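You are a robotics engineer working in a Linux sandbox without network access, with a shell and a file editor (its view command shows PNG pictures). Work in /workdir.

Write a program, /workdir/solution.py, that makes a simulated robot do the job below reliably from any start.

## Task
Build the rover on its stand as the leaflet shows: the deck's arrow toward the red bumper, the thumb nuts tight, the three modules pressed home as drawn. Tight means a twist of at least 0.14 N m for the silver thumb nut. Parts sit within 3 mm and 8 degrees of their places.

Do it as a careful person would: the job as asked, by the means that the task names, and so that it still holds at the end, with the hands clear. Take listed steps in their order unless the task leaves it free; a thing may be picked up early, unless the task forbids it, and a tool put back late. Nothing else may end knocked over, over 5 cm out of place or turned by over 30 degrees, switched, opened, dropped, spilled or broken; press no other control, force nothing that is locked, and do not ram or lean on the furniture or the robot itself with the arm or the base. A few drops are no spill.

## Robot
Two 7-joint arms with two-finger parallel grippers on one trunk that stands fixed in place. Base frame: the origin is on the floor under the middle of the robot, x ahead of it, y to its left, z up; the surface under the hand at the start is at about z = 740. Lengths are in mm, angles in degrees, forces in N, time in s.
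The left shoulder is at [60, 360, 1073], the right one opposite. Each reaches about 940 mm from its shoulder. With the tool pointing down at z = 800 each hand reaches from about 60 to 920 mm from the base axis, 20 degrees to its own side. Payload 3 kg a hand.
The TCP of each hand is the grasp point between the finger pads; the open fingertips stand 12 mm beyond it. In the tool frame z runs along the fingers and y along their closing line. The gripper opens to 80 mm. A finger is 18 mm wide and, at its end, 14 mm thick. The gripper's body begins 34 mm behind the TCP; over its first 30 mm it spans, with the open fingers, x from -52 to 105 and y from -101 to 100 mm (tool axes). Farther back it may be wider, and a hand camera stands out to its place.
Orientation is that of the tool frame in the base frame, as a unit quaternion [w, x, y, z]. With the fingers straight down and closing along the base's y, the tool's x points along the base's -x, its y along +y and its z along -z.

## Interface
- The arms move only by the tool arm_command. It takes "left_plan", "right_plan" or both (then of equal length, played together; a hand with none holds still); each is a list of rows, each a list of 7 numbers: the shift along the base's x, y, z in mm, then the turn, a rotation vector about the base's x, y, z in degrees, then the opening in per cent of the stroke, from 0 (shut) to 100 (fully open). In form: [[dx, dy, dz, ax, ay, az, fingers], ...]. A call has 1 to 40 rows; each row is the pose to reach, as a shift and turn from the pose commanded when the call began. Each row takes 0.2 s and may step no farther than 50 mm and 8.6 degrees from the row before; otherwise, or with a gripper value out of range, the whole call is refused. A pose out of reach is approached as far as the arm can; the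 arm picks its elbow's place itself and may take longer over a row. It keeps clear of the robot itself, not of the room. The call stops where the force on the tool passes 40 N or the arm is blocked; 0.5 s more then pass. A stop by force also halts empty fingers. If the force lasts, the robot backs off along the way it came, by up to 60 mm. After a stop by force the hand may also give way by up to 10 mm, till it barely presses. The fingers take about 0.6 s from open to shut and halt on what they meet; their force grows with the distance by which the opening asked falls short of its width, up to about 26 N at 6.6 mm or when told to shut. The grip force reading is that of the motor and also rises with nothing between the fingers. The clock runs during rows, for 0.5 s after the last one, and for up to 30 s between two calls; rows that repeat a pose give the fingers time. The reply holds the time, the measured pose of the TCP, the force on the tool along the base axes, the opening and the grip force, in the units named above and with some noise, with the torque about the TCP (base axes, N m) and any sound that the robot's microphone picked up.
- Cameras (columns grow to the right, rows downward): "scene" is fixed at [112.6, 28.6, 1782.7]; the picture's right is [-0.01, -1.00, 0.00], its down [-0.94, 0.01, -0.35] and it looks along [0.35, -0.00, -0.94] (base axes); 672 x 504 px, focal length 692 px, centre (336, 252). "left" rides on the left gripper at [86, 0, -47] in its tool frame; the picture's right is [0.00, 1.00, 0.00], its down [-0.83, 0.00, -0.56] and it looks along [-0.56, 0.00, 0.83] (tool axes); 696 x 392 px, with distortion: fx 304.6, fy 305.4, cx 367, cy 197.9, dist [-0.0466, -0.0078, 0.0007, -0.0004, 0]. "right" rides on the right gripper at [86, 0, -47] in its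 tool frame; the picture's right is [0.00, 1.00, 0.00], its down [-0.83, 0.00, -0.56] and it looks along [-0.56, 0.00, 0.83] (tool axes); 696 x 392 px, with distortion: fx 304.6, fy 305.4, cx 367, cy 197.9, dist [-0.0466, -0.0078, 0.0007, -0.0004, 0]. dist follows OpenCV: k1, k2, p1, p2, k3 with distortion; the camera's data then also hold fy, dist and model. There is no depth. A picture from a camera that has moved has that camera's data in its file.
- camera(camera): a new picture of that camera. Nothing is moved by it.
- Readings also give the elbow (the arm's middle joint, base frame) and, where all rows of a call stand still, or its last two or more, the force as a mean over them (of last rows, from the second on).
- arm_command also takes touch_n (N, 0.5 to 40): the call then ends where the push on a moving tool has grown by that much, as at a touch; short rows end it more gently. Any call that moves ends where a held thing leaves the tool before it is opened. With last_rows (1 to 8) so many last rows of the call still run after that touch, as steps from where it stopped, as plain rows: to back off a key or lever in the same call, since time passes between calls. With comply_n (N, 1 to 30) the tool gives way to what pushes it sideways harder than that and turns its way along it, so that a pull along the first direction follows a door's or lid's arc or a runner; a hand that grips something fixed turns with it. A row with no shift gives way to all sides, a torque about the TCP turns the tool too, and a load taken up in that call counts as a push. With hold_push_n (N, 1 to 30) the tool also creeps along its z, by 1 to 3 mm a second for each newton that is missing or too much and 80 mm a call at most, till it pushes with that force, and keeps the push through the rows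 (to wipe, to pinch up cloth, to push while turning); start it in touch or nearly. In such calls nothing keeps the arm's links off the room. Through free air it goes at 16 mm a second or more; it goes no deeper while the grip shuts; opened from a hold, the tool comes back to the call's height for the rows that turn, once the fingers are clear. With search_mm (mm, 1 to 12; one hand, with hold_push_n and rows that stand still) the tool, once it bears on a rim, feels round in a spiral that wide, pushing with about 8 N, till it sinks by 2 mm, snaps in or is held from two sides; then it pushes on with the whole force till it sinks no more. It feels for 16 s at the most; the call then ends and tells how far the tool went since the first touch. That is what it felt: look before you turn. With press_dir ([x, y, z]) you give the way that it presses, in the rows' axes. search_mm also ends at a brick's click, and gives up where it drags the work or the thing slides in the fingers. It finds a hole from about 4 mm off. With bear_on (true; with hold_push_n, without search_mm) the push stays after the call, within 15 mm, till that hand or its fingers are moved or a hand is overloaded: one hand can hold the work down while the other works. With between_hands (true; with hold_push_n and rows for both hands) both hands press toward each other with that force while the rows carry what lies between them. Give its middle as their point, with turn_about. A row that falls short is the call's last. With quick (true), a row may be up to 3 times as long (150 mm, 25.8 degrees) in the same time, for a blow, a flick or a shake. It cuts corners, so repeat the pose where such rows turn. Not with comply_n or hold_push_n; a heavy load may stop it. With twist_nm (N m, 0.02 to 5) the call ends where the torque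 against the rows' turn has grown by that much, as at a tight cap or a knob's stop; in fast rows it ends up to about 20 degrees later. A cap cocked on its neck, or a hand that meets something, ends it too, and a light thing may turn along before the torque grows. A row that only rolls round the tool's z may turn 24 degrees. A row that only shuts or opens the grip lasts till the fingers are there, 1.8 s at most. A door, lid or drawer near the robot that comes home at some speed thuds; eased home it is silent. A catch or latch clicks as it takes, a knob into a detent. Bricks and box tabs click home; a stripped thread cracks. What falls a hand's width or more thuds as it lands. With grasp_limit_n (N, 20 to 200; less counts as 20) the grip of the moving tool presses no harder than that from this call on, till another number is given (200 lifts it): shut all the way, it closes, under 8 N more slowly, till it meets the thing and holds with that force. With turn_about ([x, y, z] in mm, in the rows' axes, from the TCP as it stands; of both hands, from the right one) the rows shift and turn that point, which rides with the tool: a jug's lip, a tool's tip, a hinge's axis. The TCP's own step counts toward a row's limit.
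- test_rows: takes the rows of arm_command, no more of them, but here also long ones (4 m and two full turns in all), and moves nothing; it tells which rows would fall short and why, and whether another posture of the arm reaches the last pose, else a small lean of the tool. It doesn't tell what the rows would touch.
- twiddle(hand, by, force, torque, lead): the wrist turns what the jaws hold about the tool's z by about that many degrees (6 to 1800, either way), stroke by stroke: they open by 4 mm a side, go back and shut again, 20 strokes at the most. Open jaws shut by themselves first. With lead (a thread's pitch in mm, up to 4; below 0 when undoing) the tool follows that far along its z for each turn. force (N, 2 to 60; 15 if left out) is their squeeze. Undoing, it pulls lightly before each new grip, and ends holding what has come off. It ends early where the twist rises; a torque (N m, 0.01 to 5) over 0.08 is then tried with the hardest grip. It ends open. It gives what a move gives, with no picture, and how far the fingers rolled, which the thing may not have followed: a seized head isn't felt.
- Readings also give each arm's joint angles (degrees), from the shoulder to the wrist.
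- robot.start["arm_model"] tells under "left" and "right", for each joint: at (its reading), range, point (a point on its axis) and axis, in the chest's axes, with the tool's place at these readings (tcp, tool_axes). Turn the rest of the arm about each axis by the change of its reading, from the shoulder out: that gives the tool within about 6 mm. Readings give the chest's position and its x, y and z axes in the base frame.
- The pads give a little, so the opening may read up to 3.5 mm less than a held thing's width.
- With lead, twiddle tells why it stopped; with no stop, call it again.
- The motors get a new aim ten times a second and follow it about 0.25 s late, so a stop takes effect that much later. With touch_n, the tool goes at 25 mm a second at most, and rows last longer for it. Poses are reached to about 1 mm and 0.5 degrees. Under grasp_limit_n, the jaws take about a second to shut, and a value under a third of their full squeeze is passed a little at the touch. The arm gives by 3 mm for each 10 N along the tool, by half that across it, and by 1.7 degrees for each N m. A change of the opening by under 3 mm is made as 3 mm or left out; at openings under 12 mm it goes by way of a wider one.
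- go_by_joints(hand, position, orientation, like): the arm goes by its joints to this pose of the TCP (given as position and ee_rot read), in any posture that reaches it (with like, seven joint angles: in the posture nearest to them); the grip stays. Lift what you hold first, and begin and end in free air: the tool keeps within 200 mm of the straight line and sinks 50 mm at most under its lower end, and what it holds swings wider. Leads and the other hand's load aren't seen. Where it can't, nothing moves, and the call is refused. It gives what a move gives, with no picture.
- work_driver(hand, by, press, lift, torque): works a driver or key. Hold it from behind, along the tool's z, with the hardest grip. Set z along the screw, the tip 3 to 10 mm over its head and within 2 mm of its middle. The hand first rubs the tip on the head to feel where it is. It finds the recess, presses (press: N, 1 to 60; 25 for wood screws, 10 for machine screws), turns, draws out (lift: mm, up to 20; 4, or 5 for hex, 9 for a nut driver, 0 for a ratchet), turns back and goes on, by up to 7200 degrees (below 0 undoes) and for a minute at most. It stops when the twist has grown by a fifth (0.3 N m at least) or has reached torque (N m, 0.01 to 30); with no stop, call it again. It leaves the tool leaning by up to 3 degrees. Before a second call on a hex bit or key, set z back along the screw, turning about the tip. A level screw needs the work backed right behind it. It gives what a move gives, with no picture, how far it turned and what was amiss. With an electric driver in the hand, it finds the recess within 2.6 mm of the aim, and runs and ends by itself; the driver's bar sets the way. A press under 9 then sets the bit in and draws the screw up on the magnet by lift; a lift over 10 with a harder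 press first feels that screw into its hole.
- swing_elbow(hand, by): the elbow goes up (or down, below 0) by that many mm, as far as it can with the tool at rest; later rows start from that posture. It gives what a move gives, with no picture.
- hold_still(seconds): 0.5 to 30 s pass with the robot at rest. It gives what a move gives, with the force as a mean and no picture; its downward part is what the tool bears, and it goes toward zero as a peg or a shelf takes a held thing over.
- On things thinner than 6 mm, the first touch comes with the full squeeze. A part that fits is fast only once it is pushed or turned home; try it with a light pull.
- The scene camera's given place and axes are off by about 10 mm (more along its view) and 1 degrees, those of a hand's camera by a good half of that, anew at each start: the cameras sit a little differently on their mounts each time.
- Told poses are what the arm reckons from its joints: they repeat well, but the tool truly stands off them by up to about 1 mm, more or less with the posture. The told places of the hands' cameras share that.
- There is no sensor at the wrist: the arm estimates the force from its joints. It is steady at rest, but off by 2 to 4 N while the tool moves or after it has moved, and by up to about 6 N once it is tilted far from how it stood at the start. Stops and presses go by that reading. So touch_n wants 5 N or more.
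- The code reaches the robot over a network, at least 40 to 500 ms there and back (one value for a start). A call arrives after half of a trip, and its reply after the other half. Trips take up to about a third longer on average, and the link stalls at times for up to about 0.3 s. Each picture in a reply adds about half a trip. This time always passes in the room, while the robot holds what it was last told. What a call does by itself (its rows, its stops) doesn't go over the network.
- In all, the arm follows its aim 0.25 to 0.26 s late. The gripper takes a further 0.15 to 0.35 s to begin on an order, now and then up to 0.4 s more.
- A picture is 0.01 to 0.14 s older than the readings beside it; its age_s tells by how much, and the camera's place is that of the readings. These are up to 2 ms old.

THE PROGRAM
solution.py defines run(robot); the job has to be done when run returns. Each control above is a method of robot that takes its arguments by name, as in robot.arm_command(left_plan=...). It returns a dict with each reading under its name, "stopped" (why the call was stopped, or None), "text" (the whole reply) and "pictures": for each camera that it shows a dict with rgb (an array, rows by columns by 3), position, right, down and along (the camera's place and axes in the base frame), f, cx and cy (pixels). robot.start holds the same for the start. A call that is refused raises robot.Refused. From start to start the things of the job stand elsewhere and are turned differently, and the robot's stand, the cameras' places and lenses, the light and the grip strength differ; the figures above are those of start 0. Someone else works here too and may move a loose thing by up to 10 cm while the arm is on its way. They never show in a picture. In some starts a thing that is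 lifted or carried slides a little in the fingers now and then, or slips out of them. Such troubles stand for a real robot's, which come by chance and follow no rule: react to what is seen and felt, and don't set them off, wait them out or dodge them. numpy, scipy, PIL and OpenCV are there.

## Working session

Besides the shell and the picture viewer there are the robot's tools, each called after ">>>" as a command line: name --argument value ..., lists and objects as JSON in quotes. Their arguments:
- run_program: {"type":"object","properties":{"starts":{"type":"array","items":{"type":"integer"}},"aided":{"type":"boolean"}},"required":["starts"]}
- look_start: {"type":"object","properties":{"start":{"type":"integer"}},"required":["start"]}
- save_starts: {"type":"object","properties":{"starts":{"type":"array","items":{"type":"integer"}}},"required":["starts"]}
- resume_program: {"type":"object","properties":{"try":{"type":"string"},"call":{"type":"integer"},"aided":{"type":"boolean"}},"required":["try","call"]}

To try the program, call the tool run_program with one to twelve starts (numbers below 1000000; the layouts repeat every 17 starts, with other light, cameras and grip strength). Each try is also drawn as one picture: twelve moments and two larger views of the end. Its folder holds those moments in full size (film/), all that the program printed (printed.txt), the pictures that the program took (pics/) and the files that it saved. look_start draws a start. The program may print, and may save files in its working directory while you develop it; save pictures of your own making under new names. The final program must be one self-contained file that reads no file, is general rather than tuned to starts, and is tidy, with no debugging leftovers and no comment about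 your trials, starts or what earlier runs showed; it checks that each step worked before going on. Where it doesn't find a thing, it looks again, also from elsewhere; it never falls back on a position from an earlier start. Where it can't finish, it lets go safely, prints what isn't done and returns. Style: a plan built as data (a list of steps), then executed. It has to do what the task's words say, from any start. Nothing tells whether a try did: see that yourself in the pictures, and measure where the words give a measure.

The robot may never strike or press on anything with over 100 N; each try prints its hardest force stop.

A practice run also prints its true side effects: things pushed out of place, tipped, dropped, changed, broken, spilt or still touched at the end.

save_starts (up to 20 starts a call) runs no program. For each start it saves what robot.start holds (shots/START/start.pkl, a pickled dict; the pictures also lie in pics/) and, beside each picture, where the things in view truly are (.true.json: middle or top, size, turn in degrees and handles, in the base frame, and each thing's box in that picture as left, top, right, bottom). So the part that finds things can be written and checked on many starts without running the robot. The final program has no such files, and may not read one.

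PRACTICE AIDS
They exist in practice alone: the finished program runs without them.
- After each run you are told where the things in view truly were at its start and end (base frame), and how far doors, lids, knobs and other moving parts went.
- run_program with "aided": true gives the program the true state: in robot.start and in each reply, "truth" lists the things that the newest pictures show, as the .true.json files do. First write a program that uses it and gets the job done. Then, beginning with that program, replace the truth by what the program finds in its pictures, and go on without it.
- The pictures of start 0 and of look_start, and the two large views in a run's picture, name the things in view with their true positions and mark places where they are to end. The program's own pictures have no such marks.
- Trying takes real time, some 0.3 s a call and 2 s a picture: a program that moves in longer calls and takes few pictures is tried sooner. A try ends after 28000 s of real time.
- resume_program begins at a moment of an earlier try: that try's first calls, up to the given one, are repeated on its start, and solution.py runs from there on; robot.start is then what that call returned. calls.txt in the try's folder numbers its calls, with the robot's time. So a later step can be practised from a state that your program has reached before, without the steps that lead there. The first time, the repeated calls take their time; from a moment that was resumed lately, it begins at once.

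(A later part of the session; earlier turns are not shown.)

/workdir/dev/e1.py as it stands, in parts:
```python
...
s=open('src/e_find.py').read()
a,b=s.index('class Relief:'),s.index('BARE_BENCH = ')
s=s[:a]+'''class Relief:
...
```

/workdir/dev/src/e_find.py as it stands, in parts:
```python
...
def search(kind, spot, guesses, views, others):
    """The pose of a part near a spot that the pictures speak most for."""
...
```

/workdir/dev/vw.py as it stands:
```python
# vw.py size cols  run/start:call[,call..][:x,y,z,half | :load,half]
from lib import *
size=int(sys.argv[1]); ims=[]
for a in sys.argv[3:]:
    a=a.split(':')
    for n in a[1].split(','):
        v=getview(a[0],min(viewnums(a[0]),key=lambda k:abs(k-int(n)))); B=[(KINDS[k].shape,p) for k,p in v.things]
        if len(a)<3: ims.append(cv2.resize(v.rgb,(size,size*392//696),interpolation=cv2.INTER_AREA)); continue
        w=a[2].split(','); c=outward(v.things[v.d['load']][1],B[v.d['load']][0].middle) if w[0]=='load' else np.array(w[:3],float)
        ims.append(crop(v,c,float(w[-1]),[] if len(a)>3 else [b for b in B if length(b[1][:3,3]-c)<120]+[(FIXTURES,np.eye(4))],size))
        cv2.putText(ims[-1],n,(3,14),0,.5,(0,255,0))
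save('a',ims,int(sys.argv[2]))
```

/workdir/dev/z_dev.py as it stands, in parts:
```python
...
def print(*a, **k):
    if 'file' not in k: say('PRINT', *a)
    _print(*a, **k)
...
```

View /workdir/v/a.jpg

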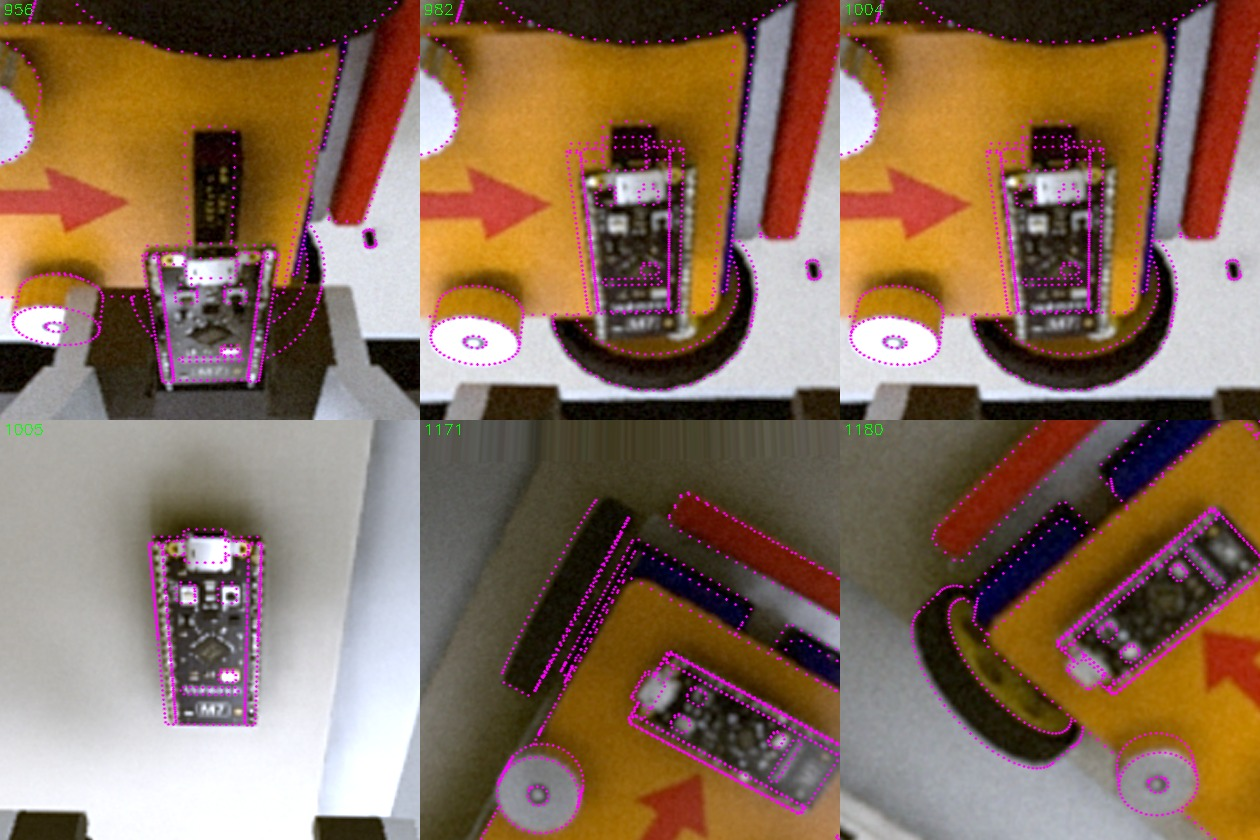

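```bash
cd /workdir/dev; cat > pushplot.py <<'EOF'
import sys,re,glob,ast,numpy as np,cv2
runs=sorted(sum((glob.glob(f'/workdir/runs/*{a}*/log.txt') for a in sys.argv[1].split(',')),[]))
want=sys.argv[2] if len(sys.argv)>2 else ''
tiles=[]
for f in runs:
    step='';tr=[];held='';out=[];pushed=False;snap=None
    def flush():
        if pushed and tr and want in step: out.append((step,held,np.array(tr[:last]),snap))
    for l in open(f):
        if ' STEP ' in l or 'settle' in l or l.endswith(' look\n'):
            flush(); tr=tr[-1:]; pushed=False; snap=None
        if ' STEP ' in l: step=l.split(' sim')[0].split(None,3)[3]
        if '  held' in l: held=' '.join(l.split()[2:])
        m=re.search(r'\. \w+ \w \d+ (\[.*?\]) F (\[.*?\])',l)
        if m: tr.append(ast.literal_eval(m[1])+ast.literal_eval(m[2]))
        if 'snap' in l and 'NOTE' in l: snap=len(tr)-1
        if '  push' in l: pushed=True; last=len(tr)
    flush()
    for step,held,t,snap in out:
        im=np.full((230,320,3),255,np.uint8); d=t[:,:3]-t[0,:3]
        for v in range(-10,11,5): cv2.line(im,(0,130-8*v),(320,130-8*v),(150,)*3 if v==0 else (225,)*3,1)
        for y,c,th in((-d[:,1],(0,0,255),2),(d[:,0],(0,160,0),2),(d[:,2],(255,0,0),2),(-t[:,4]/3,(0,0,255),1),(t[:,3]/3,(0,160,0),1),(t[:,5]/3,(255,0,0),1)):
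            cv2.polylines(im,[np.int32(np.c_[5+14*np.arange(len(y)),130-8*y])],False,c,th,cv2.LINE_AA)
        if snap: cv2.line(im,(5+14*snap,30),(5+14*snap,230),(0,0,0),1)
        cv2.putText(im,f.split('/')[-2].replace('_start','/')+' '+step.replace('the ',''),(2,11),0,.42,(0,0,0),1,cv2.LINE_AA); cv2.putText(im,held,(2,25),0,.4,(0,0,0),1,cv2.LINE_AA)
        im[:,-1]=0;im[-1]=0;tiles.append(im)
while len(tiles)%5: tiles.append(tiles[0]*0+255)
cv2.imwrite('/workdir/v/a.jpg',np.vstack([np.hstack(tiles[i:i+5]) for i in range(0,len(tiles),5)]))
EOF
python pushplot.py 015_ controller
```

```text
(no output)
```

View /workdir/v/a.jpg

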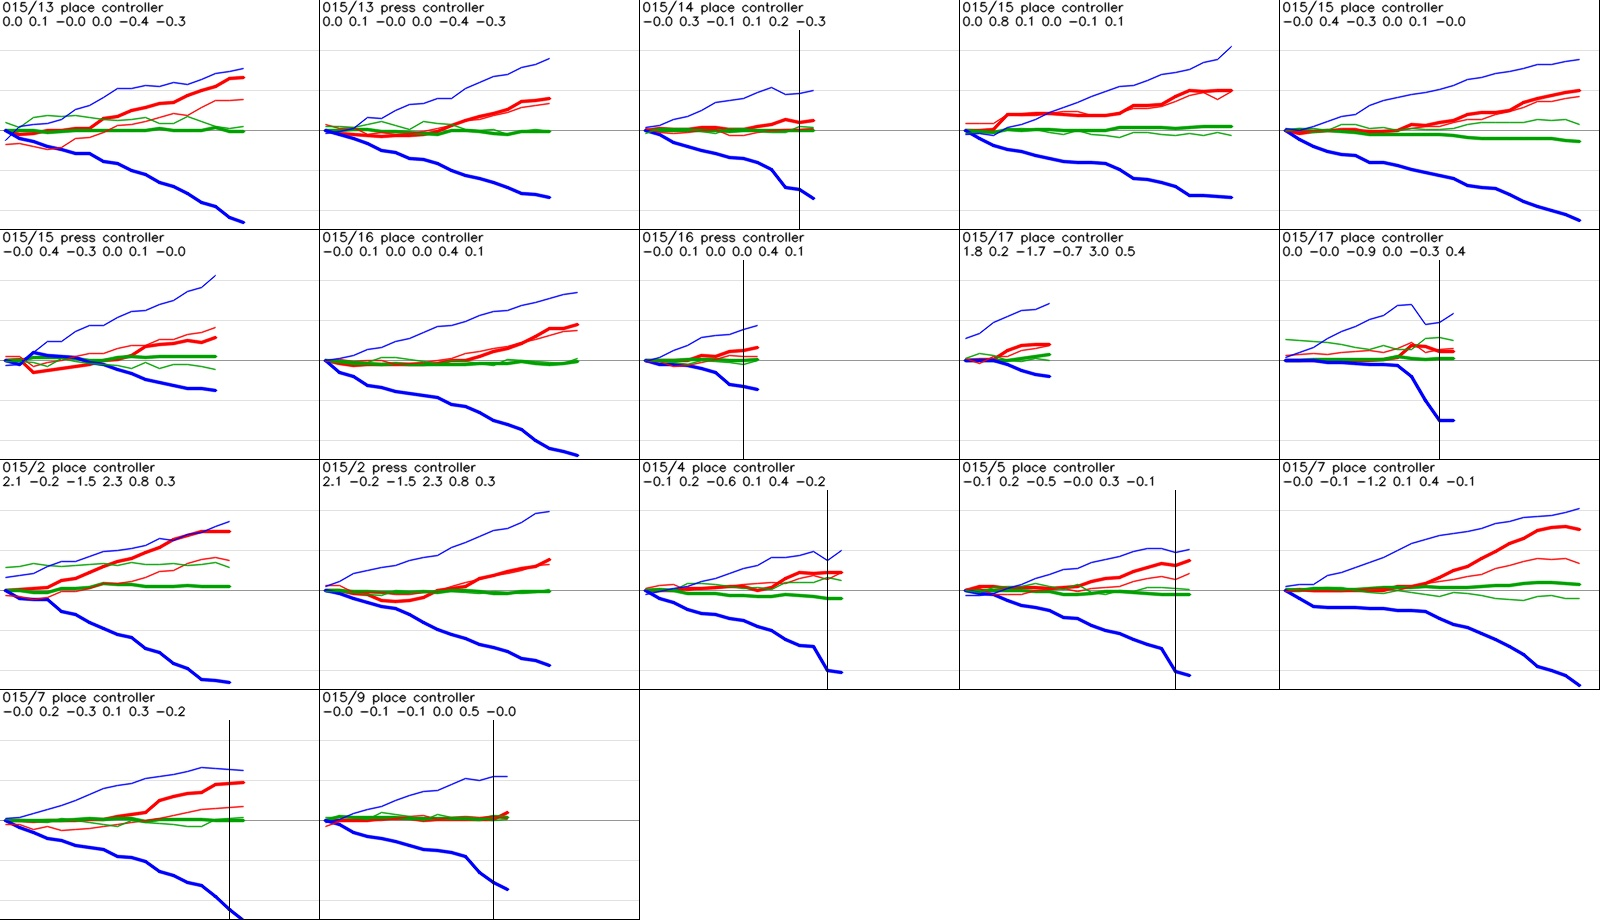

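```bash
cd /workdir/dev; grep -n "battery" ../runs/015_start17/log.txt | cut -c1-130 | head -30; ls ../runs/015_start17/views | sort -n | awk -F. '$1>=495 && $1<=570' | tr '\n' ' '; python vw.py 400 4 15/17:180,189:84,26,60,70 15/17:505,508,511,514:0,0,55,60; ls ../runs/015_start17
```

```text
61:#80   identify [-102.  -94.   21.] battery 1.33/0.85 (-93.1,-90.7,17.3 t0)
400:#295 STEP 7 place the battery sim 534 real 713 cpu 61
401:#295 TAKE battery (-93.1,-90.7,17.3 t0) left c1.6 w70 op80/80 8/8 -> (0.0,0.0,51.5 t0)
411:#306   confirm battery 1.52/0.88 0.1 -0.1 -0.2 0.3 0.0 0.0
439:#324  sink battery above 0.9 (0.7,0.3,52.6 t0) F [1.5 2.4 5.1]
447:#329   confirm battery 1.18/0.89 0.3 0.4 0.8 -0.1 0.2 0.0
696:#505   confirm battery 0.95/0.89 0.6 0.2 2.1 0.2 0.5 -0.1
706:#514   confirm battery 1.01/0.65 -0.1 0.4 2.6 0.0 -0.1 -0.0
707:#514   confirm battery 1.03/0.65 1.0 0.9 2.6 0.1 -0.1 -0.2
709:#514 PRINT check the parts under the deck: the battery doesn't sit in its place
750:#527 TAKE battery (1.5,0.5,54.1 t0) right c0.2 w36 op50/50 0/0 -> (0.0,0.0,51.5 t0)
756:#534   confirm battery 1.01/0.92 -0.2 0.1 -0.3 -0.2 -0.0 -0.1
788:#551  sink battery above 0.6 (1.4,0.3,52.3 t0) F [ 0.1 -0.9  4.7]
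796:#556   confirm battery 0.89/0.74 -0.0 0.8 0.9 0.4 -0.1 0.1
496.pkl 499.pkl 502.pkl 505.pkl 508.pkl 511.pkl 514.pkl 518.pkl 521.pkl 524.pkl 527.pkl 530.pkl 534.pkl 543.pkl 546.pkl 556.pkl 559.pkl 564.pkl calls.txt
ck1086.pkl
ck1163.pkl
ck1205.pkl
ck133.pkl
ck1352.pkl
ck162.pkl
ck232.pkl
ck263.pkl
ck295.pkl
ck329.pkl
ck366.pkl
ck408.pkl
ck451.pkl
ck491.pkl
ck556.pkl
ck589.pkl
ck624.pkl
ck706.pkl
ck735.pkl
ck80.pkl
ck836.pkl
ck866.pkl
ck90.pkl
ck953.pkl
ck999.pkl
film
film.png
log.txt
pics
printed.txt
solution.py
views
```

View /workdir/v/a.jpg

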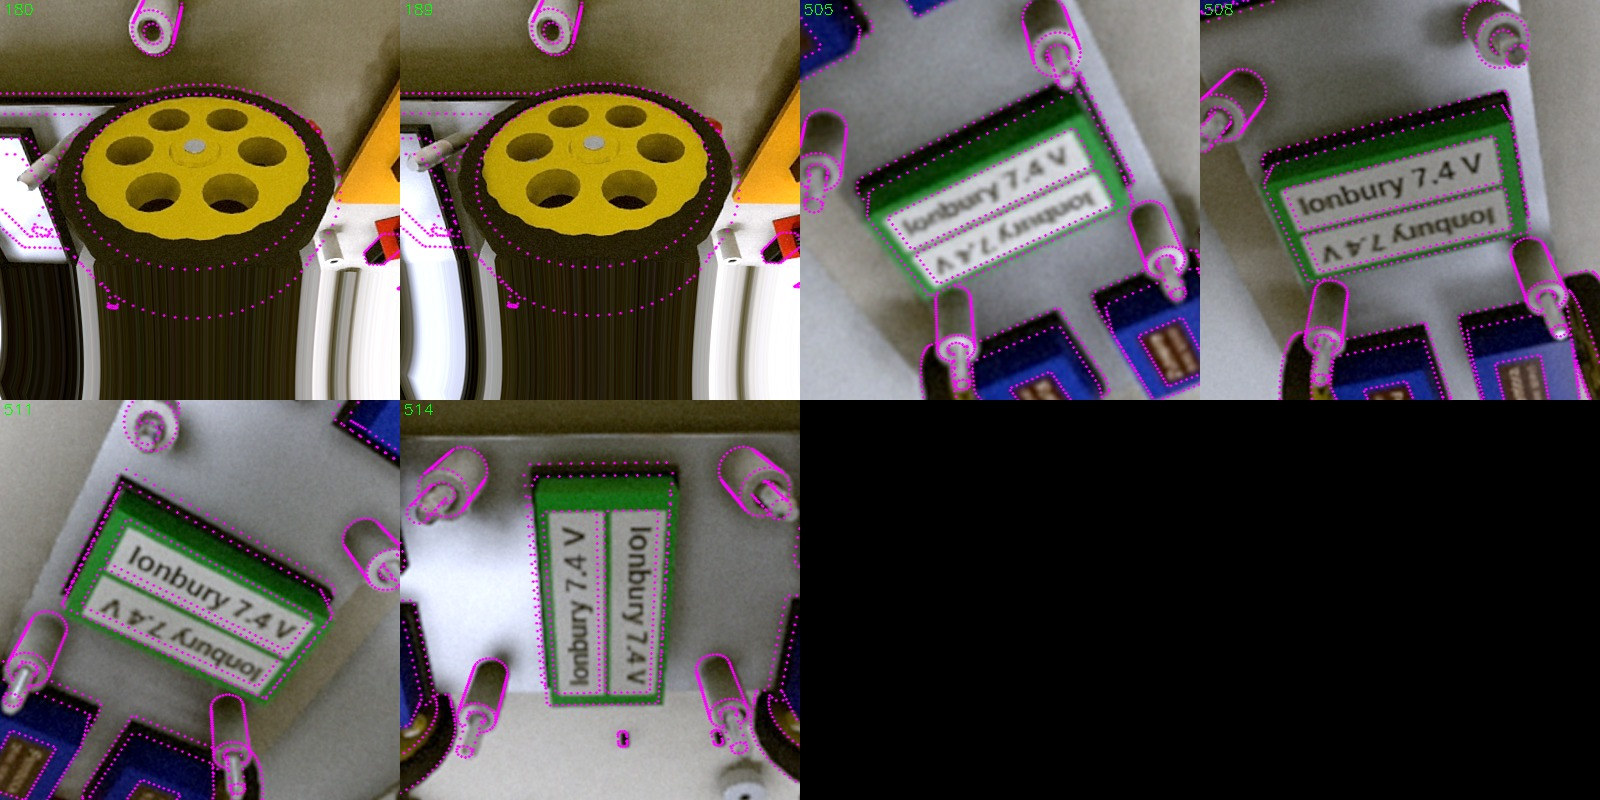

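```bash
cd /workdir/dev; sed -n 1,186p src/c_view.py | cut -c1-150; cat > heldstat.py <<'EOF'
import sys,re,glob,numpy as np
np.set_printoptions(precision=1,suppress=True)
for f in sorted(glob.glob(f'/workdir/runs/*{sys.argv[1]}_*/log.txt')):
    H={'left':[],'right':[]};R={'left':[],'right':[]};side=None;s2=None
    for l in open(f):
        m=re.search(r'TAKE .* (left|right) c',l)
        if m: side=s2=m[1]
        if '  held' in l and side: H[side].append([float(x) for x in l.split()[2:5]]); side=None
        if '  refind' in l and s2: R[s2].append([float(x) for x in l.split()[2:5]]); s2=None
    print(f.split('/')[-2],*[f"{s[0]} n{len(H[s])} held{np.median(H[s],0)} refind{np.median(R[s],0)}" for s in H if H[s]])
EOF
python heldstat.py 015; python heldstat.py 014
```

```text
# ---------------------------------------------------------------- pictures

def sample(image, uv, smooth=cv2.INTER_LINEAR):
    """Values of an image at a table of pixel places."""
    return cv2.remap(image, uv.astype(np.float32), None, smooth, borderMode=cv2.BORDER_REPLICATE)


def nearest(maps, uv, layers=0):
    """Values of a map, or of a stack of maps, at the nearest pixels."""
    high, wide = maps.shape[-2:]
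    cols, rows = np.clip(uv[..., 0] + 0.5, 0, wide - 1).astype(int), np.clip(uv[..., 1] + 0.5, 0, high - 1).astype(int)
    return maps.ravel()[(layers * high + rows) * wide + cols]


def blur(image, sigma):
    return cv2.GaussianBlur(np.asarray(image, np.float32), (0, 0), sigma)


def grow(image, radius):
    return cv2.dilate(image, cv2.getStructuringElement(cv2.MORPH_ELLIPSE, (2 * radius + 1,) * 2))


def paints(image):
    """For each paint, how well each pixel of a balanced picture agrees with it, from 0 to 1."""
    hue, colour, bright = cv2.split(cv2.cvtColor(np.asarray(image, np.float32), cv2.COLOR_RGB2HSV))

    def tint(middle, wide, least):
        near = ramp(abs((hue - middle + 180) % 360 - 180), wide + 4, wide - 4)
        return near * ramp(colour, least, least + 0.15) * ramp(colour * bright, 80 * least, 140 * least)

    maps = {BLUE: tint(238, 28, 0.2), YELLOW: tint(56, 13, 0.5), GREEN: tint(135, 35, 0.25),
            RED: tint(358, 20, 0.3), ORANGE: tint(31, 12, 0.4)}
    plain = 1 - np.max(list(maps.values()), axis=0)
    maps[DARK] = ramp(bright, 105, 60) * plain
    maps[PALE] = maps[WHITE] = maps[METAL] = ramp(bright, 50, 95) * plain
    maps[MIXED] = 1 - np.maximum(maps[BLUE], 0.7 * maps[PALE])
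    return np.array([maps[k] for k in sorted(maps)], np.float32)


def slopes(image):
    """The structure tensor of a colour picture: its trace, and its direction as a complex number."""
    across, down = (cv2.Sobel(image, cv2.CV_32F, a, 1 - a, scale=1 / 8) for a in (1, 0))
    return np.mean(across ** 2 + down ** 2, 2), np.mean((across + 1j * down) ** 2, 2)


def camera_pose(picture):
    axes = Rotation.from_matrix(np.c_[picture["right"], picture["down"], picture["along"]])
    return pose(picture["position"], axes.as_matrix())


class View:
    """A picture of a hand camera, with the poses of the camera and of the tool."""

    def __init__(self, picture, mount, opening):
        self.rgb, self.opening = picture["rgb"], opening
        self.size = np.array(self.rgb.shape[1::-1])
        self.focal = np.array([picture["f"], picture.get("fy", picture["f"])])
        self.principal = np.array([picture["cx"], picture["cy"]])
        self.dist = np.array(picture.get("dist", np.zeros(5)), float)
        self.pose = self.told = camera_pose(picture)
        self.tool = self.told_tool = self.told @ inverse(mount)
        pixels = self.rgb[::4, ::4].reshape(-1, 3) + 1.0
        pale = (pixels.min(1) > 0.55 * pixels.max(1)) & (pixels.max(1) > 0.5 * np.percentile(pixels.max(1), 80))
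        self.gain = np.float32(COLOURS[PALE, 0] / np.median(pixels[pale] if pale.any() else pixels, axis=0))

    def placed(self, frame, correction):
        """Gives the poses in another frame, the camera's with its calibration."""
        self.pose, self.tool = inverse(frame) @ self.told @ correction, inverse(frame) @ self.told_tool
        self.__dict__.pop("fingers", None)
        return self

    @property
    def eye(self):
        return self.pose[:3, 3]

    @property
    def balanced(self):
        """The picture scaled so that its pale parts are a middling grey."""
        return self.rgb * self.gain

    def project(self, points):
        c = inward(self.pose, points)
        depth = np.maximum(c[..., 2], 1)
        x, y = c[..., 0] / depth, c[..., 1] / depth
        k1, k2, p1, p2, k3 = self.dist
        r2 = np.minimum(x * x + y * y, 3.2)
        gain = 1 + r2 * (k1 + r2 * (k2 + r2 * k3)) + np.clip(2 * p1 * y + 2 * p2 * x, -0.1, 0.1)
        return np.stack([x * gain + p2 * r2, y * gain + p1 * r2], -1) * self.focal + self.principal

    def rays(self, uv):
        """Unit rays of pixels, in the camera's axes."""
        matrix = np.r_[np.c_[np.diag(self.focal), self.principal], [Z]]
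        flat = cv2.undistortPointsIter(np.array(uv, float).reshape(-1, 1, 2), matrix, self.dist, None, None,
                                       (cv2.TERM_CRITERIA_COUNT, 20, 0)).reshape(-1, 2)
        return unit(np.c_[flat, np.ones(len(flat))])

    def cover(self, bodies, margin):
        """A mask of the pixels that show these bodies, each a shape with its pose."""
        mask = np.zeros(self.rgb.shape[:2], np.uint8)
        for shape, where in bodies:
            for rim in shape.rims:
                points = outward(where, rim)
                points = points[inward(self.pose, points)[:, 2] > 15]
                if len(points):
                    cv2.fillConvexPoly(mask, cv2.convexHull(np.rint(self.project(points)).astype(np.int32)), 1)
        return grow(mask, margin)

    @cached_property
    def fingers(self):
        return self.cover([(FINGER, self.tool @ finger) for finger in finger_poses(self.opening)], 4)

    @cached_property
    def busy(self):
        """At half size: how much each pixel is coloured, or amid corners and curves."""
        image = blur(self.balanced, 0.7)
        power, direction = slopes(image)
        corners = blur(power, 3) - np.hypot(blur(direction.real, 3), blur(direction.imag, 3))
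        coloured = paints(image[::2, ::2])[[BLUE, YELLOW, GREEN, RED]].max(0)
        return np.float16(np.maximum(ramp(np.sqrt(abs(corners[::2, ::2])), 1.5, 6), coloured))

    def shows(self, uv):
        return ((uv > 5) & (uv < self.size - 6)).all(-1) & (nearest(self.fingers, uv) == 0)


def locate_kit(views):
    """The kit's rough pose, by sliding its pattern of colours over a map of the table, and how well it fits."""
    cell, reach = 4, 460
    xs, ys = np.arange(100 - reach, 950 + reach, cell), np.arange(-600 - reach, 600 + reach, cell)
    grid = np.stack([*np.meshgrid(xs, ys, indexing="ij"), np.zeros((len(xs), len(ys)))], -1)
    tops = [(p + at, n, a, c) for shape, at in ((FIXTURES, 0), (DECK, DECK_ON_RAILS)) for p, n, a, c in [shape.faces(3)]]
    points, normals, areas, colours = (np.concatenate(column) for column in zip(*tops))
    layers = []
    for paint, low, high in ((ORANGE, 20, 25), (RED, 40, 50), (DARK, 45, 50), (DARK, 15, 31)):
        chosen = (colours == paint) & (normals[:, 2] > 0.5) & (points[:, 2] > low) & (points[:, 2] < high)
        total, count = 0, 1e-3
        for view in views:
            uv = view.project(grid + Z * (TABLE_HEIGHT + points[chosen, 2].mean()))
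            shown = view.shows(uv)
            total, count = total + shown * nearest(paints(blur(view.balanced, 0.7)), uv, paint), count + shown
        contrast = blur(total / count, 1.2) - blur(total / count, 16 if paint == ORANGE else 6)
        layers.append((contrast, points[chosen], areas[chosen] / areas[chosen].sum()))
    bins = [np.arange(-reach, reach + 2 * cell, cell) - cell / 2] * 2
    best = (-np.inf, None)
    for yaw in range(-180, 180, 3):
        axes, score = turn(yaw * Z), 0
        for contrast, spots, weights in layers:
            pattern = np.histogram2d(*(spots @ axes.T)[:, :2].T, bins, weights=weights)[0]
            score = score + cv2.matchTemplate(contrast, pattern.astype(np.float32), cv2.TM_CCORR)
        i, j = np.unravel_index(score.argmax(), score.shape)
        if score[i, j] > best[0]:
            best = (score[i, j], pose((xs[i] + reach, ys[j] + reach, TABLE_HEIGHT), axes))
    return best[1], best[0]


def calibrate(views):
    """How one hand's camera sits on its mount, from features that its pictures share, and where those features are."""
    sift = cv2.SIFT_create(900, contrastThreshold=0.02, enable_precise_upscale=True)
    features = [sift.detectAndCompute(cv2.cvtColor(view.rgb, cv2.COLOR_RGB2GRAY), None) for view in views]
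    pairs = np.array([(i, j, best.queryIdx, *keys[best.queryIdx].pt, *others[best.trainIdx].pt)
                      for (i, (keys, marks)), (j, (others, theirs)) in itertools.combinations(enumerate(features), 2)
                      if len(keys) > 1 and len(others) > 1
                      for best, second in cv2.BFMatcher().knnMatch(marks, theirs, k=2)
                      if best.distance < 0.75 * second.distance])
    pairs = pairs[length(pairs[:, 3:5] - pairs[:, 5:]) > 3]
    told = np.array([view.told for view in views])
    ends = [(pairs[:, k].astype(int), views[0].rays(pairs[:, 3 + 2 * k:5 + 2 * k])) for k in (0, 1)]

    def sightlines(six):
        poses = told @ nudge(six)
        return [(poses[index, :3, 3], np.einsum("nij,nj->ni", poses[index, :3, :3], rays)) for index, rays in ends]

    def misses(six):
        (start, a), (end, b) = sightlines(six)
        first, second = np.cross(end - start, a), np.cross(end - start, b)
        return views[0].focal[0] * np.sum(first * b, 1) / np.hypot(length(first), length(second) + 1e-6)

    six = np.zeros(6)
    for scale in (3, 1, 0.4):
        six = least_squares(misses, six, loss="cauchy", f_scale=scale).x
    (start, a), (end, b) = sightlines(six)
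    normal = np.cross(a, b)
    depth = np.sum(np.cross(end - start, b) * normal, 1) / (np.sum(normal ** 2, 1) + 1e-9)
    sound = (abs(misses(six)) < 1) & (length(normal) > 0.15) & (depth > 60) & (depth < 600)
    return nudge(six), (start + a * depth[:, None])[sound]
015_start13 l n7 held[ 0.  -0.2 -0.2] refind[-0.1 -0.1  0.4] r n10 held[ 0.   0.  -0.1] refind[-0.1  0.   0.3]
015_start14 l n13 held[0.  0.3 0. ] refind[-0.1 -0.1 -0.1] r n10 held[ 0.   0.3 -0.2] refind[0.4 0.5 0.5]
015_start15 l n7 held[0.  0.5 0.2] refind[0.5 0.4 0.1] r n10 held[ 0.   0.3 -0.1] refind[0.3 0.1 0.2]
015_start16 l n8 held[ 0.   0.3 -0.6] refind[0.1 0.3 0.4] r n13 held[0.  0.1 0.1] refind[0. 0. 0.]
015_start17 l n6 held[-0.1  0.1 -0.3] refind[-0.1 -0.2 -0.2] r n18 held[-0.1  0.2  0.2] refind[0.2 0.  0.9]
015_start2 l n8 held[0.1 0.5 0.2] refind[-0.1 -0.1  0.1] r n10 held[ 0.   0.  -0.3] refind[-0.1  0.2  0.6]
015_start4 l n15 held[ 0.  -0.1  0.1] refind[0.1 0.1 0. ] r n9 held[-0.1  0.  -0.4] refind[-0.1  0.   0.1]
015_start5 l n3 held[ 0.1 -0.1 -0.2] refind[0.1 0.3 0. ] r n18 held[ 0.   0.3 -0.3] refind[-0.2  0.1  0.2]
015_start7 l n9 held[-0.1  0.3 -0.1] refind[-0.4  0.3 -0.1] r n12 held[ 0.   0.  -0.5] refind[0.1 0.1 0.2]
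015_start9 l n8 held[-0.1  0.3  0.1] refind[-0.2  0.   0.2] r n12 held[ 0.   0.1 -0.3] refind[-0.1 -0.2  0.4]
014_start10 l n8 held[-0.1  0.5  0. ] refind[0.  0.2 0.3] r n12 held[ 0.   0.2 -0.1] refind[-0.2  0.1  0.5]
014_start12 l n6 held[-0.1  0.  -0.1] refind[0.1 0.5 0.1] r n19 held[ 0.   0.1 -0.1] refind[-0.1  0.   0.2]
014_start18 l n11 held[ 0.   0.1 -0.2] refind[ 0.  -0.2 -0.2] r n6 held[-1.1  0.2 -0.1] refind[-0.1  0.   0. ]
014_start2 l n10 held[0.  0.2 0.3] refind[ 0.2 -0.3 -0.2] r n4 held[-0.1  0.  -0.3] refind[-0.3  0.2  0.4]
014_start4 l n8 held[-0.1 -0.2  0. ] refind[-0.2  0.1  0.4] r n2 held[-0.5  0.  -0.6] refind[ 0.3 -0.1  0.6]
014_start5 l n5 held[-0.1  0.  -0.1] refind[0.  0.1 0.9] r n10 held[ 0.   0.2 -0.2] refind[0.  0.  0.7]
014_start6 l n6 held[-0.1  0.1  0.1] refind[-0.2  0.2  0.3] r n14 held[ 0.  -0.1 -0.3] refind[0.1 0.  0.4]
```

```bash
cd /workdir/dev; cat > slidstat.py <<'EOF'
import sys,re,glob,numpy as np
for f in sorted(sum((glob.glob(f'/workdir/runs/*{a}_*/log.txt') for a in sys.argv[1].split(',')),[])):
    fits=[];what=''
    for l in open(f):
        if ' TAKE ' in l: what=l.split('TAKE ')[1].split(' (')[0]+' '+re.search(r' w\d+',l)[0]
        if 'fit study_load' in l: fits.append([float(x) for x in l.split()[3:]])
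        if '  held' in l and len(fits)>1:
            a,b=fits[-2:]
            if b[0]>a[0]+float(sys.argv[2]): print(f.split('/')[-2].replace('_start','/'),l.split()[0],what,a[0],b[0],*b[1:])
EOF
python slidstat.py 014,015 0.06
```

```text
014/10 #128 wheel drive  w10 0.64 0.73 -1.1 0.4 1.2 0.4 -1.2 0.0
014/10 #162 wheel drive  w40 0.56 0.64 -0.8 0.3 0.1 0.3 0.4 -0.1
014/10 #197 wheel drive  w10 0.43 0.7 -1.2 0.5 0.7 -0.0 -4.8 0.3
014/10 #235 wheel drive  w10 0.87 1.0 -0.8 -0.0 -0.6 -1.1 -2.6 0.0
014/10 #257 wheel drive  w10 0.38 0.47 -0.9 0.6 -0.2 -0.1 0.8 0.3
014/10 #283 wheel drive  w40 0.4 0.74 -1.8 0.4 -0.2 -0.8 0.5 0.2
014/10 #347 spacer  w12 0.31 0.65 0.8 0.2 1.8 -1.3 -0.7 -0.0
014/10 #466 spacer  w12 0.52 0.66 -0.3 0.3 -0.1 0.9 -2.1 0.0
014/10 #747 thumb nut  w21 0.71 0.78 -1.1 0.2 -0.6 0.4 -0.6 -0.0
014/10 #844 thumb nut  w21 0.76 0.84 -0.1 0.3 -0.2 0.9 1.2 0.0
014/10 #1154 controller  w21 0.44 0.61 1.9 0.2 -2.0 2.3 3.9 0.5
014/12 #211 spacer  w12 0.59 0.69 -0.4 0.0 -0.0 0.8 -1.1 0.0
014/12 #233 spacer  w12 0.29 0.72 -2.1 0.1 -0.8 -0.2 8.7 0.0
014/12 #307 wheel drive  w40 0.5 0.71 -2.1 -0.0 0.9 -0.1 -0.3 -0.0
014/12 #369 wheel drive  w10 0.67 0.79 0.2 0.3 -0.5 1.5 -0.6 0.3
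014/12 #481 battery  w70 0.8 0.87 -2.0 -0.2 0.5 0.0 -0.1 0.0
014/12 #524 spacer  w12 0.62 0.7 -0.2 0.1 -0.2 0.7 -1.9 0.0
014/12 #621 spacer  w12 0.29 0.74 0.8 0.1 0.6 0.3 -4.2 0.0
014/12 #661 spacer  w12 0.55 0.67 -0.9 0.1 0.0 1.8 -0.3 0.0
014/12 #738 spacer  w24 0.44 0.65 -0.5 -0.0 -0.1 -1.9 0.2 0.0
014/12 #805 deck  w22 0.75 0.89 -0.8 0.2 0.2 -0.0 0.2 0.1
014/12 #836 thumb nut  w21 0.47 0.6 -1.4 0.0 0.3 -0.6 -1.3 -0.0
014/12 #1351 thumb nut  w21 0.57 0.68 -1.0 0.1 0.6 -0.2 2.6 0.0
014/12 #1370 thumb nut  w21 0.72 0.83 -1.4 -0.1 0.2 -0.2 -0.1 -0.0
014/12 #1554 range sensor  w46 0.56 0.7 -0.4 -0.1 0.0 -0.1 4.0 -0.0
014/18 #128 wheel drive  w40 0.55 0.64 -0.6 0.2 0.1 -0.5 0.3 0.0
014/18 #248 spacer  w12 0.63 0.71 0.4 0.1 -0.5 0.5 0.2 -0.0
014/18 #286 spacer  w12 0.79 0.93 -1.7 0.1 0.9 0.2 1.5 -0.0
014/18 #326 spacer  w12 0.54 0.8 -1.9 0.2 1.7 -0.5 3.6 0.0
014/18 #362 spacer  w12 0.47 0.66 0.2 0.1 -0.4 -0.2 5.8 0.0
014/18 #561 thumb nut  w21 0.58 0.73 -2.8 0.3 0.7 0.2 -11.8 0.0
014/18 #684 thumb nut  w21 0.72 0.9 -1.8 0.2 -0.1 1.0 -0.2 0.0
014/18 #782 thumb nut  w21 0.86 0.96 -0.5 0.1 0.3 1.6 -0.4 -0.0
014/2 #201 wheel drive  w59 0.58 0.66 -0.8 0.2 0.7 0.8 0.4 0.1
014/2 #269 spacer  w12 0.42 0.53 0.8 0.2 -0.5 -0.2 6.6 -0.0
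014/2 #272 spacer  w12 0.5 0.57 -0.1 0.2 0.1 0.5 0.5 0.0
014/2 #347 spacer  w12 0.6 0.73 1.4 0.1 0.8 0.4 -2.1 0.0
014/2 #387 spacer  w12 0.65 0.76 -0.5 0.1 0.5 0.1 -0.3 -0.0
014/2 #479 thumb nut  w21 0.66 0.79 0.0 0.3 0.7 0.1 -2.0 0.0
014/2 #572 thumb nut  w21 0.52 0.72 -0.5 0.2 0.3 0.3 -3.5 0.0
014/2 #1063 thumb nut  w21 0.47 0.58 -1.4 -0.0 1.1 -0.1 5.4 -0.0
014/4 #234 wheel drive  w40 0.58 0.64 -0.7 -0.1 1.1 -0.9 0.8 -0.1
014/4 #337 spacer  w12 0.55 0.66 -0.9 0.0 -0.2 0.5 4.4 -0.0
014/5 #186 wheel drive  w10 0.67 0.76 -0.1 -0.0 1.0 0.2 -3.8 -0.1
014/5 #216 wheel drive  w10 0.67 0.74 -0.6 0.1 -0.6 -0.3 1.4 -0.1
014/5 #257 wheel drive  w59 0.61 0.84 -0.8 -0.0 0.1 0.2 -0.4 0.0
014/5 #403 spacer  w12 0.6 0.73 0.3 0.3 -0.5 0.5 -1.8 0.0
014/5 #444 spacer  w12 0.41 0.57 1.2 0.1 -0.2 0.7 3.8 -0.0
014/5 #463 spacer  w12 0.46 0.67 -0.8 0.3 -0.7 0.9 -5.2 -0.0
014/5 #519 deck  w22 0.75 0.87 -0.6 0.3 -0.2 0.1 0.0 -0.0
014/6 #109 controller  w53 0.53 0.64 -1.8 -0.6 1.0 0.4 -3.9 0.1
014/6 #131 wheel drive  w40 0.67 0.77 -0.9 0.0 1.2 -0.5 0.2 0.1
014/6 #164 wheel drive  w59 0.74 0.85 -0.4 0.0 0.3 0.8 -0.3 0.1
014/6 #196 wheel drive  w40 0.55 0.63 -0.5 0.1 0.4 -0.5 0.5 0.1
014/6 #257 wheel drive  w40 0.51 0.59 -0.5 0.1 0.4 0.1 0.3 0.1
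014/6 #398 spacer  w12 0.51 0.72 -1.1 -0.1 0.1 0.2 7.3 -0.0
014/6 #518 thumb nut  w21 0.75 0.96 -1.7 -0.0 0.1 0.1 0.1 0.0
014/6 #616 thumb nut  w21 0.69 0.82 -1.0 -0.2 -0.4 -0.4 -1.9 -0.0
014/6 #955 controller  w21 0.46 0.56 -2.5 -0.1 1.9 2.9 -3.1 -0.1
014/6 #1009 controller  w21 0.51 0.61 2.0 0.2 -1.8 1.2 3.3 -0.0
014/6 #1121 range sensor  w46 0.68 0.76 -0.8 -0.0 0.3 -0.3 4.1 0.0
015/13 #252 wheel drive  w40 0.5 0.6 2.4 -0.0 -3.0 0.6 -3.3 0.0
015/13 #348 spacer  w12 0.56 0.64 -0.6 0.0 -0.1 0.1 1.3 0.0
015/13 #426 spacer  w12 0.45 0.6 -0.7 0.0 -0.5 0.1 -0.9 0.0
015/13 #469 spacer  w12 0.57 0.71 0.1 -0.1 -0.5 0.7 4.4 -0.0
015/13 #579 thumb nut  w21 0.77 0.87 -0.3 -0.2 -0.0 -0.5 -1.3 -0.0
015/13 #775 thumb nut  w21 0.66 0.79 -0.5 -0.2 0.2 0.4 -1.9 0.0
015/13 #976 controller  w21 0.42 0.52 -0.9 0.0 1.3 3.8 1.0 -0.0
015/14 #126 thumb nut  w21 0.39 0.56 0.0 0.2 0.3 1.1 2.7 0.0
015/14 #149 range sensor  w46 0.46 0.59 1.5 0.3 -1.0 -2.0 1.4 0.1
015/14 #235 wheel drive  w10 0.54 0.67 -0.6 0.3 0.6 0.7 -2.0 0.1
015/14 #480 spacer  w12 0.29 0.76 0.1 0.3 1.5 -0.2 6.5 0.0
015/14 #521 spacer  w12 0.46 0.59 0.4 0.2 -0.6 1.2 -3.6 0.0
015/14 #693 thumb nut  w21 0.72 0.82 0.0 0.4 -0.9 0.6 0.4 -0.0
015/14 #906 thumb nut  w21 0.58 0.76 -0.3 0.2 0.0 0.2 -2.1 0.0
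015/14 #1236 range sensor  w46 0.43 0.5 -1.8 0.5 1.4 -1.2 7.9 0.1
015/15 #278 spacer  w12 0.5 0.67 0.7 0.3 -0.6 -0.6 5.6 0.0
015/15 #281 spacer  w12 0.63 0.73 -2.6 0.2 2.9 0.2 -2.4 -0.0
015/15 #319 spacer  w12 0.58 0.75 0.9 0.3 -0.1 1.0 -1.5 0.0
015/15 #401 spacer  w12 0.56 0.63 -0.1 0.2 0.0 -0.1 -1.8 -0.0
015/15 #492 thumb nut  w21 0.63 0.8 -1.2 0.3 0.5 0.7 -2.6 0.0
015/15 #743 thumb nut  w21 0.83 0.93 -1.2 0.3 0.8 0.4 -2.4 0.0
015/15 #920 thumb nut  w21 0.79 0.89 -0.7 0.3 -0.3 0.1 -1.8 0.0
015/16 #121 wheel drive  w40 0.46 0.66 -1.2 0.4 -0.3 0.8 0.5 0.1
015/16 #154 wheel drive  w40 0.52 0.64 -1.2 0.4 0.8 1.5 0.7 0.1
015/16 #190 wheel drive  w40 0.62 0.7 -0.7 0.3 -0.3 -0.4 0.6 0.0
015/16 #227 wheel drive  w10 0.6 0.68 0.6 0.2 -0.8 -0.2 1.5 -0.1
015/16 #258 battery  w70 0.7 0.79 -1.1 0.5 -0.1 0.0 -1.2 0.0
015/16 #293 spacer  w12 0.58 0.8 3.0 0.2 -1.7 -1.0 -1.8 -0.0
015/16 #296 spacer  w12 0.72 0.83 1.1 0.2 -0.8 1.1 -1.2 0.0
015/16 #378 spacer  w12 0.42 0.64 0.5 0.1 -1.1 0.2 4.1 -0.0
015/16 #449 spacer  w12 0.6 0.66 -0.9 0.1 -0.1 -0.0 -0.7 -0.0
015/16 #538 thumb nut  w21 0.71 0.84 -1.0 0.1 0.5 0.5 -1.2 0.0
015/16 #737 thumb nut  w21 0.8 0.96 -1.6 0.0 1.1 0.0 -1.0 0.0
015/16 #874 thumb nut  w21 0.77 0.85 -0.9 0.0 0.5 0.1 -0.5 0.0
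015/16 #1141 range sensor  w46 0.44 0.63 0.9 0.2 -0.0 1.5 6.5 -0.0
015/17 #130 controller  w53 0.49 0.62 -4.0 0.4 3.7 -1.1 -1.0 -0.0
015/17 #150 wheel drive  w10 0.47 0.6 -1.0 0.5 0.4 -0.5 0.8 0.0
015/17 #183 wheel drive  w40 0.55 0.63 -0.5 -0.1 1.5 0.0 -5.8 -0.1
015/17 #194 wheel drive  w40 0.58 0.65 -0.8 -0.2 2.0 0.5 -2.8 -0.0
015/17 #220 wheel drive  w40 0.71 0.78 -0.3 0.1 -0.8 -0.0 1.2 -0.0
015/17 #347 spacer  w12 0.69 0.78 0.2 0.3 0.6 0.3 -1.2 0.0
015/17 #383 spacer  w12 0.45 0.55 -0.0 0.2 0.0 -0.1 -2.1 -0.0
015/17 #468 spacer  w12 0.44 0.6 -0.4 0.1 0.2 -0.0 -2.9 -0.0
015/17 #543 battery  w36 0.4 0.88 -0.8 0.4 5.7 0.1 -0.0 -0.0
015/17 #609 thumb nut  w21 0.53 0.7 -1.1 0.1 0.8 0.9 -3.2 0.0
015/17 #988 thumb nut  w21 0.71 0.81 -1.1 0.2 0.5 -0.3 0.2 -0.0
015/17 #1127 controller  w21 0.52 0.65 1.8 0.2 -1.7 -0.7 3.0 0.5
015/17 #1141 controller  w21 0.58 0.66 0.1 0.0 -1.3 1.4 0.8 0.5
015/17 #1181 motor driver  w40 0.64 0.73 -0.7 0.3 -0.5 -0.5 1.6 0.1
015/17 #1225 range sensor  w30 0.51 0.68 -1.7 0.5 2.1 -1.2 0.5 0.1
015/2 #121 wheel drive  w40 0.56 0.67 0.6 0.8 0.0 -1.1 0.2 0.3
015/2 #153 wheel drive  w59 0.58 0.69 0.2 0.4 1.5 2.0 3.6 0.2
015/2 #216 wheel drive  w40 0.51 0.87 -1.0 -0.0 0.1 0.1 -0.0 0.0
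015/2 #237 wheel drive  w40 0.49 0.7 -1.4 -0.0 0.4 0.1 1.1 0.2
015/2 #300 spacer  w12 0.52 0.68 -0.0 0.5 0.4 0.5 1.9 0.0
015/2 #382 spacer  w12 0.46 0.67 1.2 0.3 -0.4 0.7 -1.9 0.0
015/2 #419 spacer  w12 0.61 0.71 -0.1 0.4 0.0 1.2 -1.8 0.0
015/2 #741 thumb nut  w21 0.56 0.67 0.2 0.1 1.3 0.4 0.1 -0.0
015/2 #839 thumb nut  w21 0.76 0.89 -0.1 0.0 -0.3 0.1 2.4 0.0
015/2 #859 thumb nut  w21 0.84 0.94 -0.9 0.1 0.5 -0.1 -1.4 -0.0
015/2 #956 controller  w21 0.51 0.66 2.1 -0.2 -1.5 2.3 0.8 0.3
015/4 #99 battery  w70 0.67 0.83 -0.8 0.1 -0.2 -0.2 -0.6 -0.1
015/4 #133 spacer  w12 0.49 0.83 1.3 -0.3 0.9 -0.3 -6.4 -0.0
015/4 #179 wheel drive  w40 0.25 0.65 -1.2 -0.1 1.8 -0.6 -3.1 -0.2
015/4 #222 wheel drive  w10 0.24 0.7 -2.3 -0.3 5.2 -0.1 -1.2 0.1
015/4 #277 wheel drive  w40 0.5 0.66 -1.0 -0.1 0.9 -0.3 0.9 0.0
015/4 #328 battery  w36 0.84 0.9 -0.8 -0.2 -0.2 0.9 0.1 0.1
015/4 #400 spacer  w12 0.44 0.62 -0.9 0.0 -0.5 0.8 6.2 -0.0
015/4 #430 spacer  w12 0.59 0.72 -1.8 0.1 0.3 0.4 7.3 0.0
015/4 #466 spacer  w12 0.81 1.0 1.5 -0.1 0.1 0.2 -0.8 0.0
015/4 #576 thumb nut  w21 0.67 0.76 -1.1 -0.1 -0.1 0.6 1.6 -0.0
015/4 #828 thumb nut  w21 0.38 0.58 -1.7 -0.0 0.9 0.3 2.3 -0.0
015/4 #939 thumb nut  w21 0.63 0.76 -0.5 -0.1 -0.0 -0.3 3.4 0.0
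015/4 #1061 controller  w21 0.48 0.57 2.3 0.3 -2.2 0.9 3.4 -0.2
015/4 #1171 motor driver  w40 0.61 0.85 0.2 -0.2 0.6 -0.9 7.0 -0.1
015/4 #1256 range sensor  w46 0.53 0.6 0.1 0.0 -0.6 0.4 3.0 0.0
015/5 #345 spacer  w12 0.45 0.54 0.3 0.3 -1.0 2.0 -0.9 0.0
015/5 #390 spacer  w12 0.7 0.77 0.5 0.4 -0.5 0.7 -1.6 0.0
015/5 #431 spacer  w12 0.47 0.59 0.7 0.2 -1.0 1.2 -1.7 0.0
015/5 #518 thumb nut  w21 0.67 0.76 -1.6 0.3 0.5 0.3 -1.2 0.0
015/5 #625 thumb nut  w21 0.61 0.72 0.1 0.3 -0.2 1.0 0.2 -0.0
015/5 #805 thumb nut  w21 0.76 0.88 -0.8 0.3 0.1 0.9 -1.6 0.0
015/5 #1017 thumb nut  w21 0.88 0.96 -0.6 0.4 -0.0 0.6 -1.4 0.0
015/5 #1348 range sensor  w46 0.39 0.59 0.5 0.3 3.3 0.5 5.9 0.1
015/7 #98 spacer  w12 0.39 0.5 -0.2 0.1 -1.2 0.4 3.8 -0.0
015/7 #139 wheel drive  w40 0.53 0.64 -1.9 0.2 1.4 0.4 2.1 -0.0
015/7 #227 wheel drive  w59 0.72 0.85 -0.5 0.2 -0.8 1.2 -2.3 0.1
015/7 #295 spacer  w12 0.27 0.79 0.6 -0.1 1.7 0.6 7.2 -0.0
015/7 #330 spacer  w12 0.47 0.66 0.5 -0.0 -0.7 0.1 5.8 -0.0
015/7 #410 spacer  w12 0.52 0.7 -0.7 0.1 -0.9 0.6 5.7 -0.0
015/7 #924 controller  w53 0.38 0.47 -1.7 -0.4 0.0 0.6 7.5 -0.0
015/7 #984 controller  w21 0.49 0.56 1.8 0.2 -1.5 1.1 1.3 0.0
015/7 #1106 range sensor  w46 0.55 0.66 -1.0 0.1 0.4 0.7 -2.0 -0.0
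015/9 #148 wheel drive  w40 0.44 0.63 -1.0 0.4 0.5 0.4 0.7 -0.0
015/9 #445 deck  w22 0.68 0.89 -1.0 0.1 -0.3 -0.1 0.0 0.0
015/9 #480 thumb nut  w21 0.61 0.71 -1.0 0.1 0.2 0.4 -1.8 0.0
015/9 #899 controller  w21 0.51 0.58 2.1 0.0 -1.7 1.7 1.9 0.7
015/9 #983 range sensor  w46 0.51 0.62 0.3 0.1 -1.3 0.8 5.9 -0.1
```

```bash
cd /workdir/dev; cat vw.py | head -30; python vw.py 520 3 15/9:899:load,26 15/9:899:load,26:x 15/2:956:load,26
```

```text
# vw.py size cols  run/start:call[,call..][:x,y,z,half | :load,half]
from lib import *
size=int(sys.argv[1]); ims=[]
for a in sys.argv[3:]:
    a=a.split(':')
    for n in a[1].split(','):
        v=getview(a[0],min(viewnums(a[0]),key=lambda k:abs(k-int(n)))); B=[(KINDS[k].shape,p) for k,p in v.things]
        if len(a)<3: ims.append(cv2.resize(v.rgb,(size,size*392//696),interpolation=cv2.INTER_AREA)); continue
        w=a[2].split(','); c=outward(v.things[v.d['load']][1],B[v.d['load']][0].middle) if w[0]=='load' else np.array(w[:3],float)
        ims.append(crop(v,c,float(w[-1]),[] if len(a)>3 else [b for b in B if length(b[1][:3,3]-c)<120]+[(FIXTURES,np.eye(4))],size))
        cv2.putText(ims[-1],n,(3,14),0,.5,(0,255,0))
save('a',ims,int(sys.argv[2]))
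```

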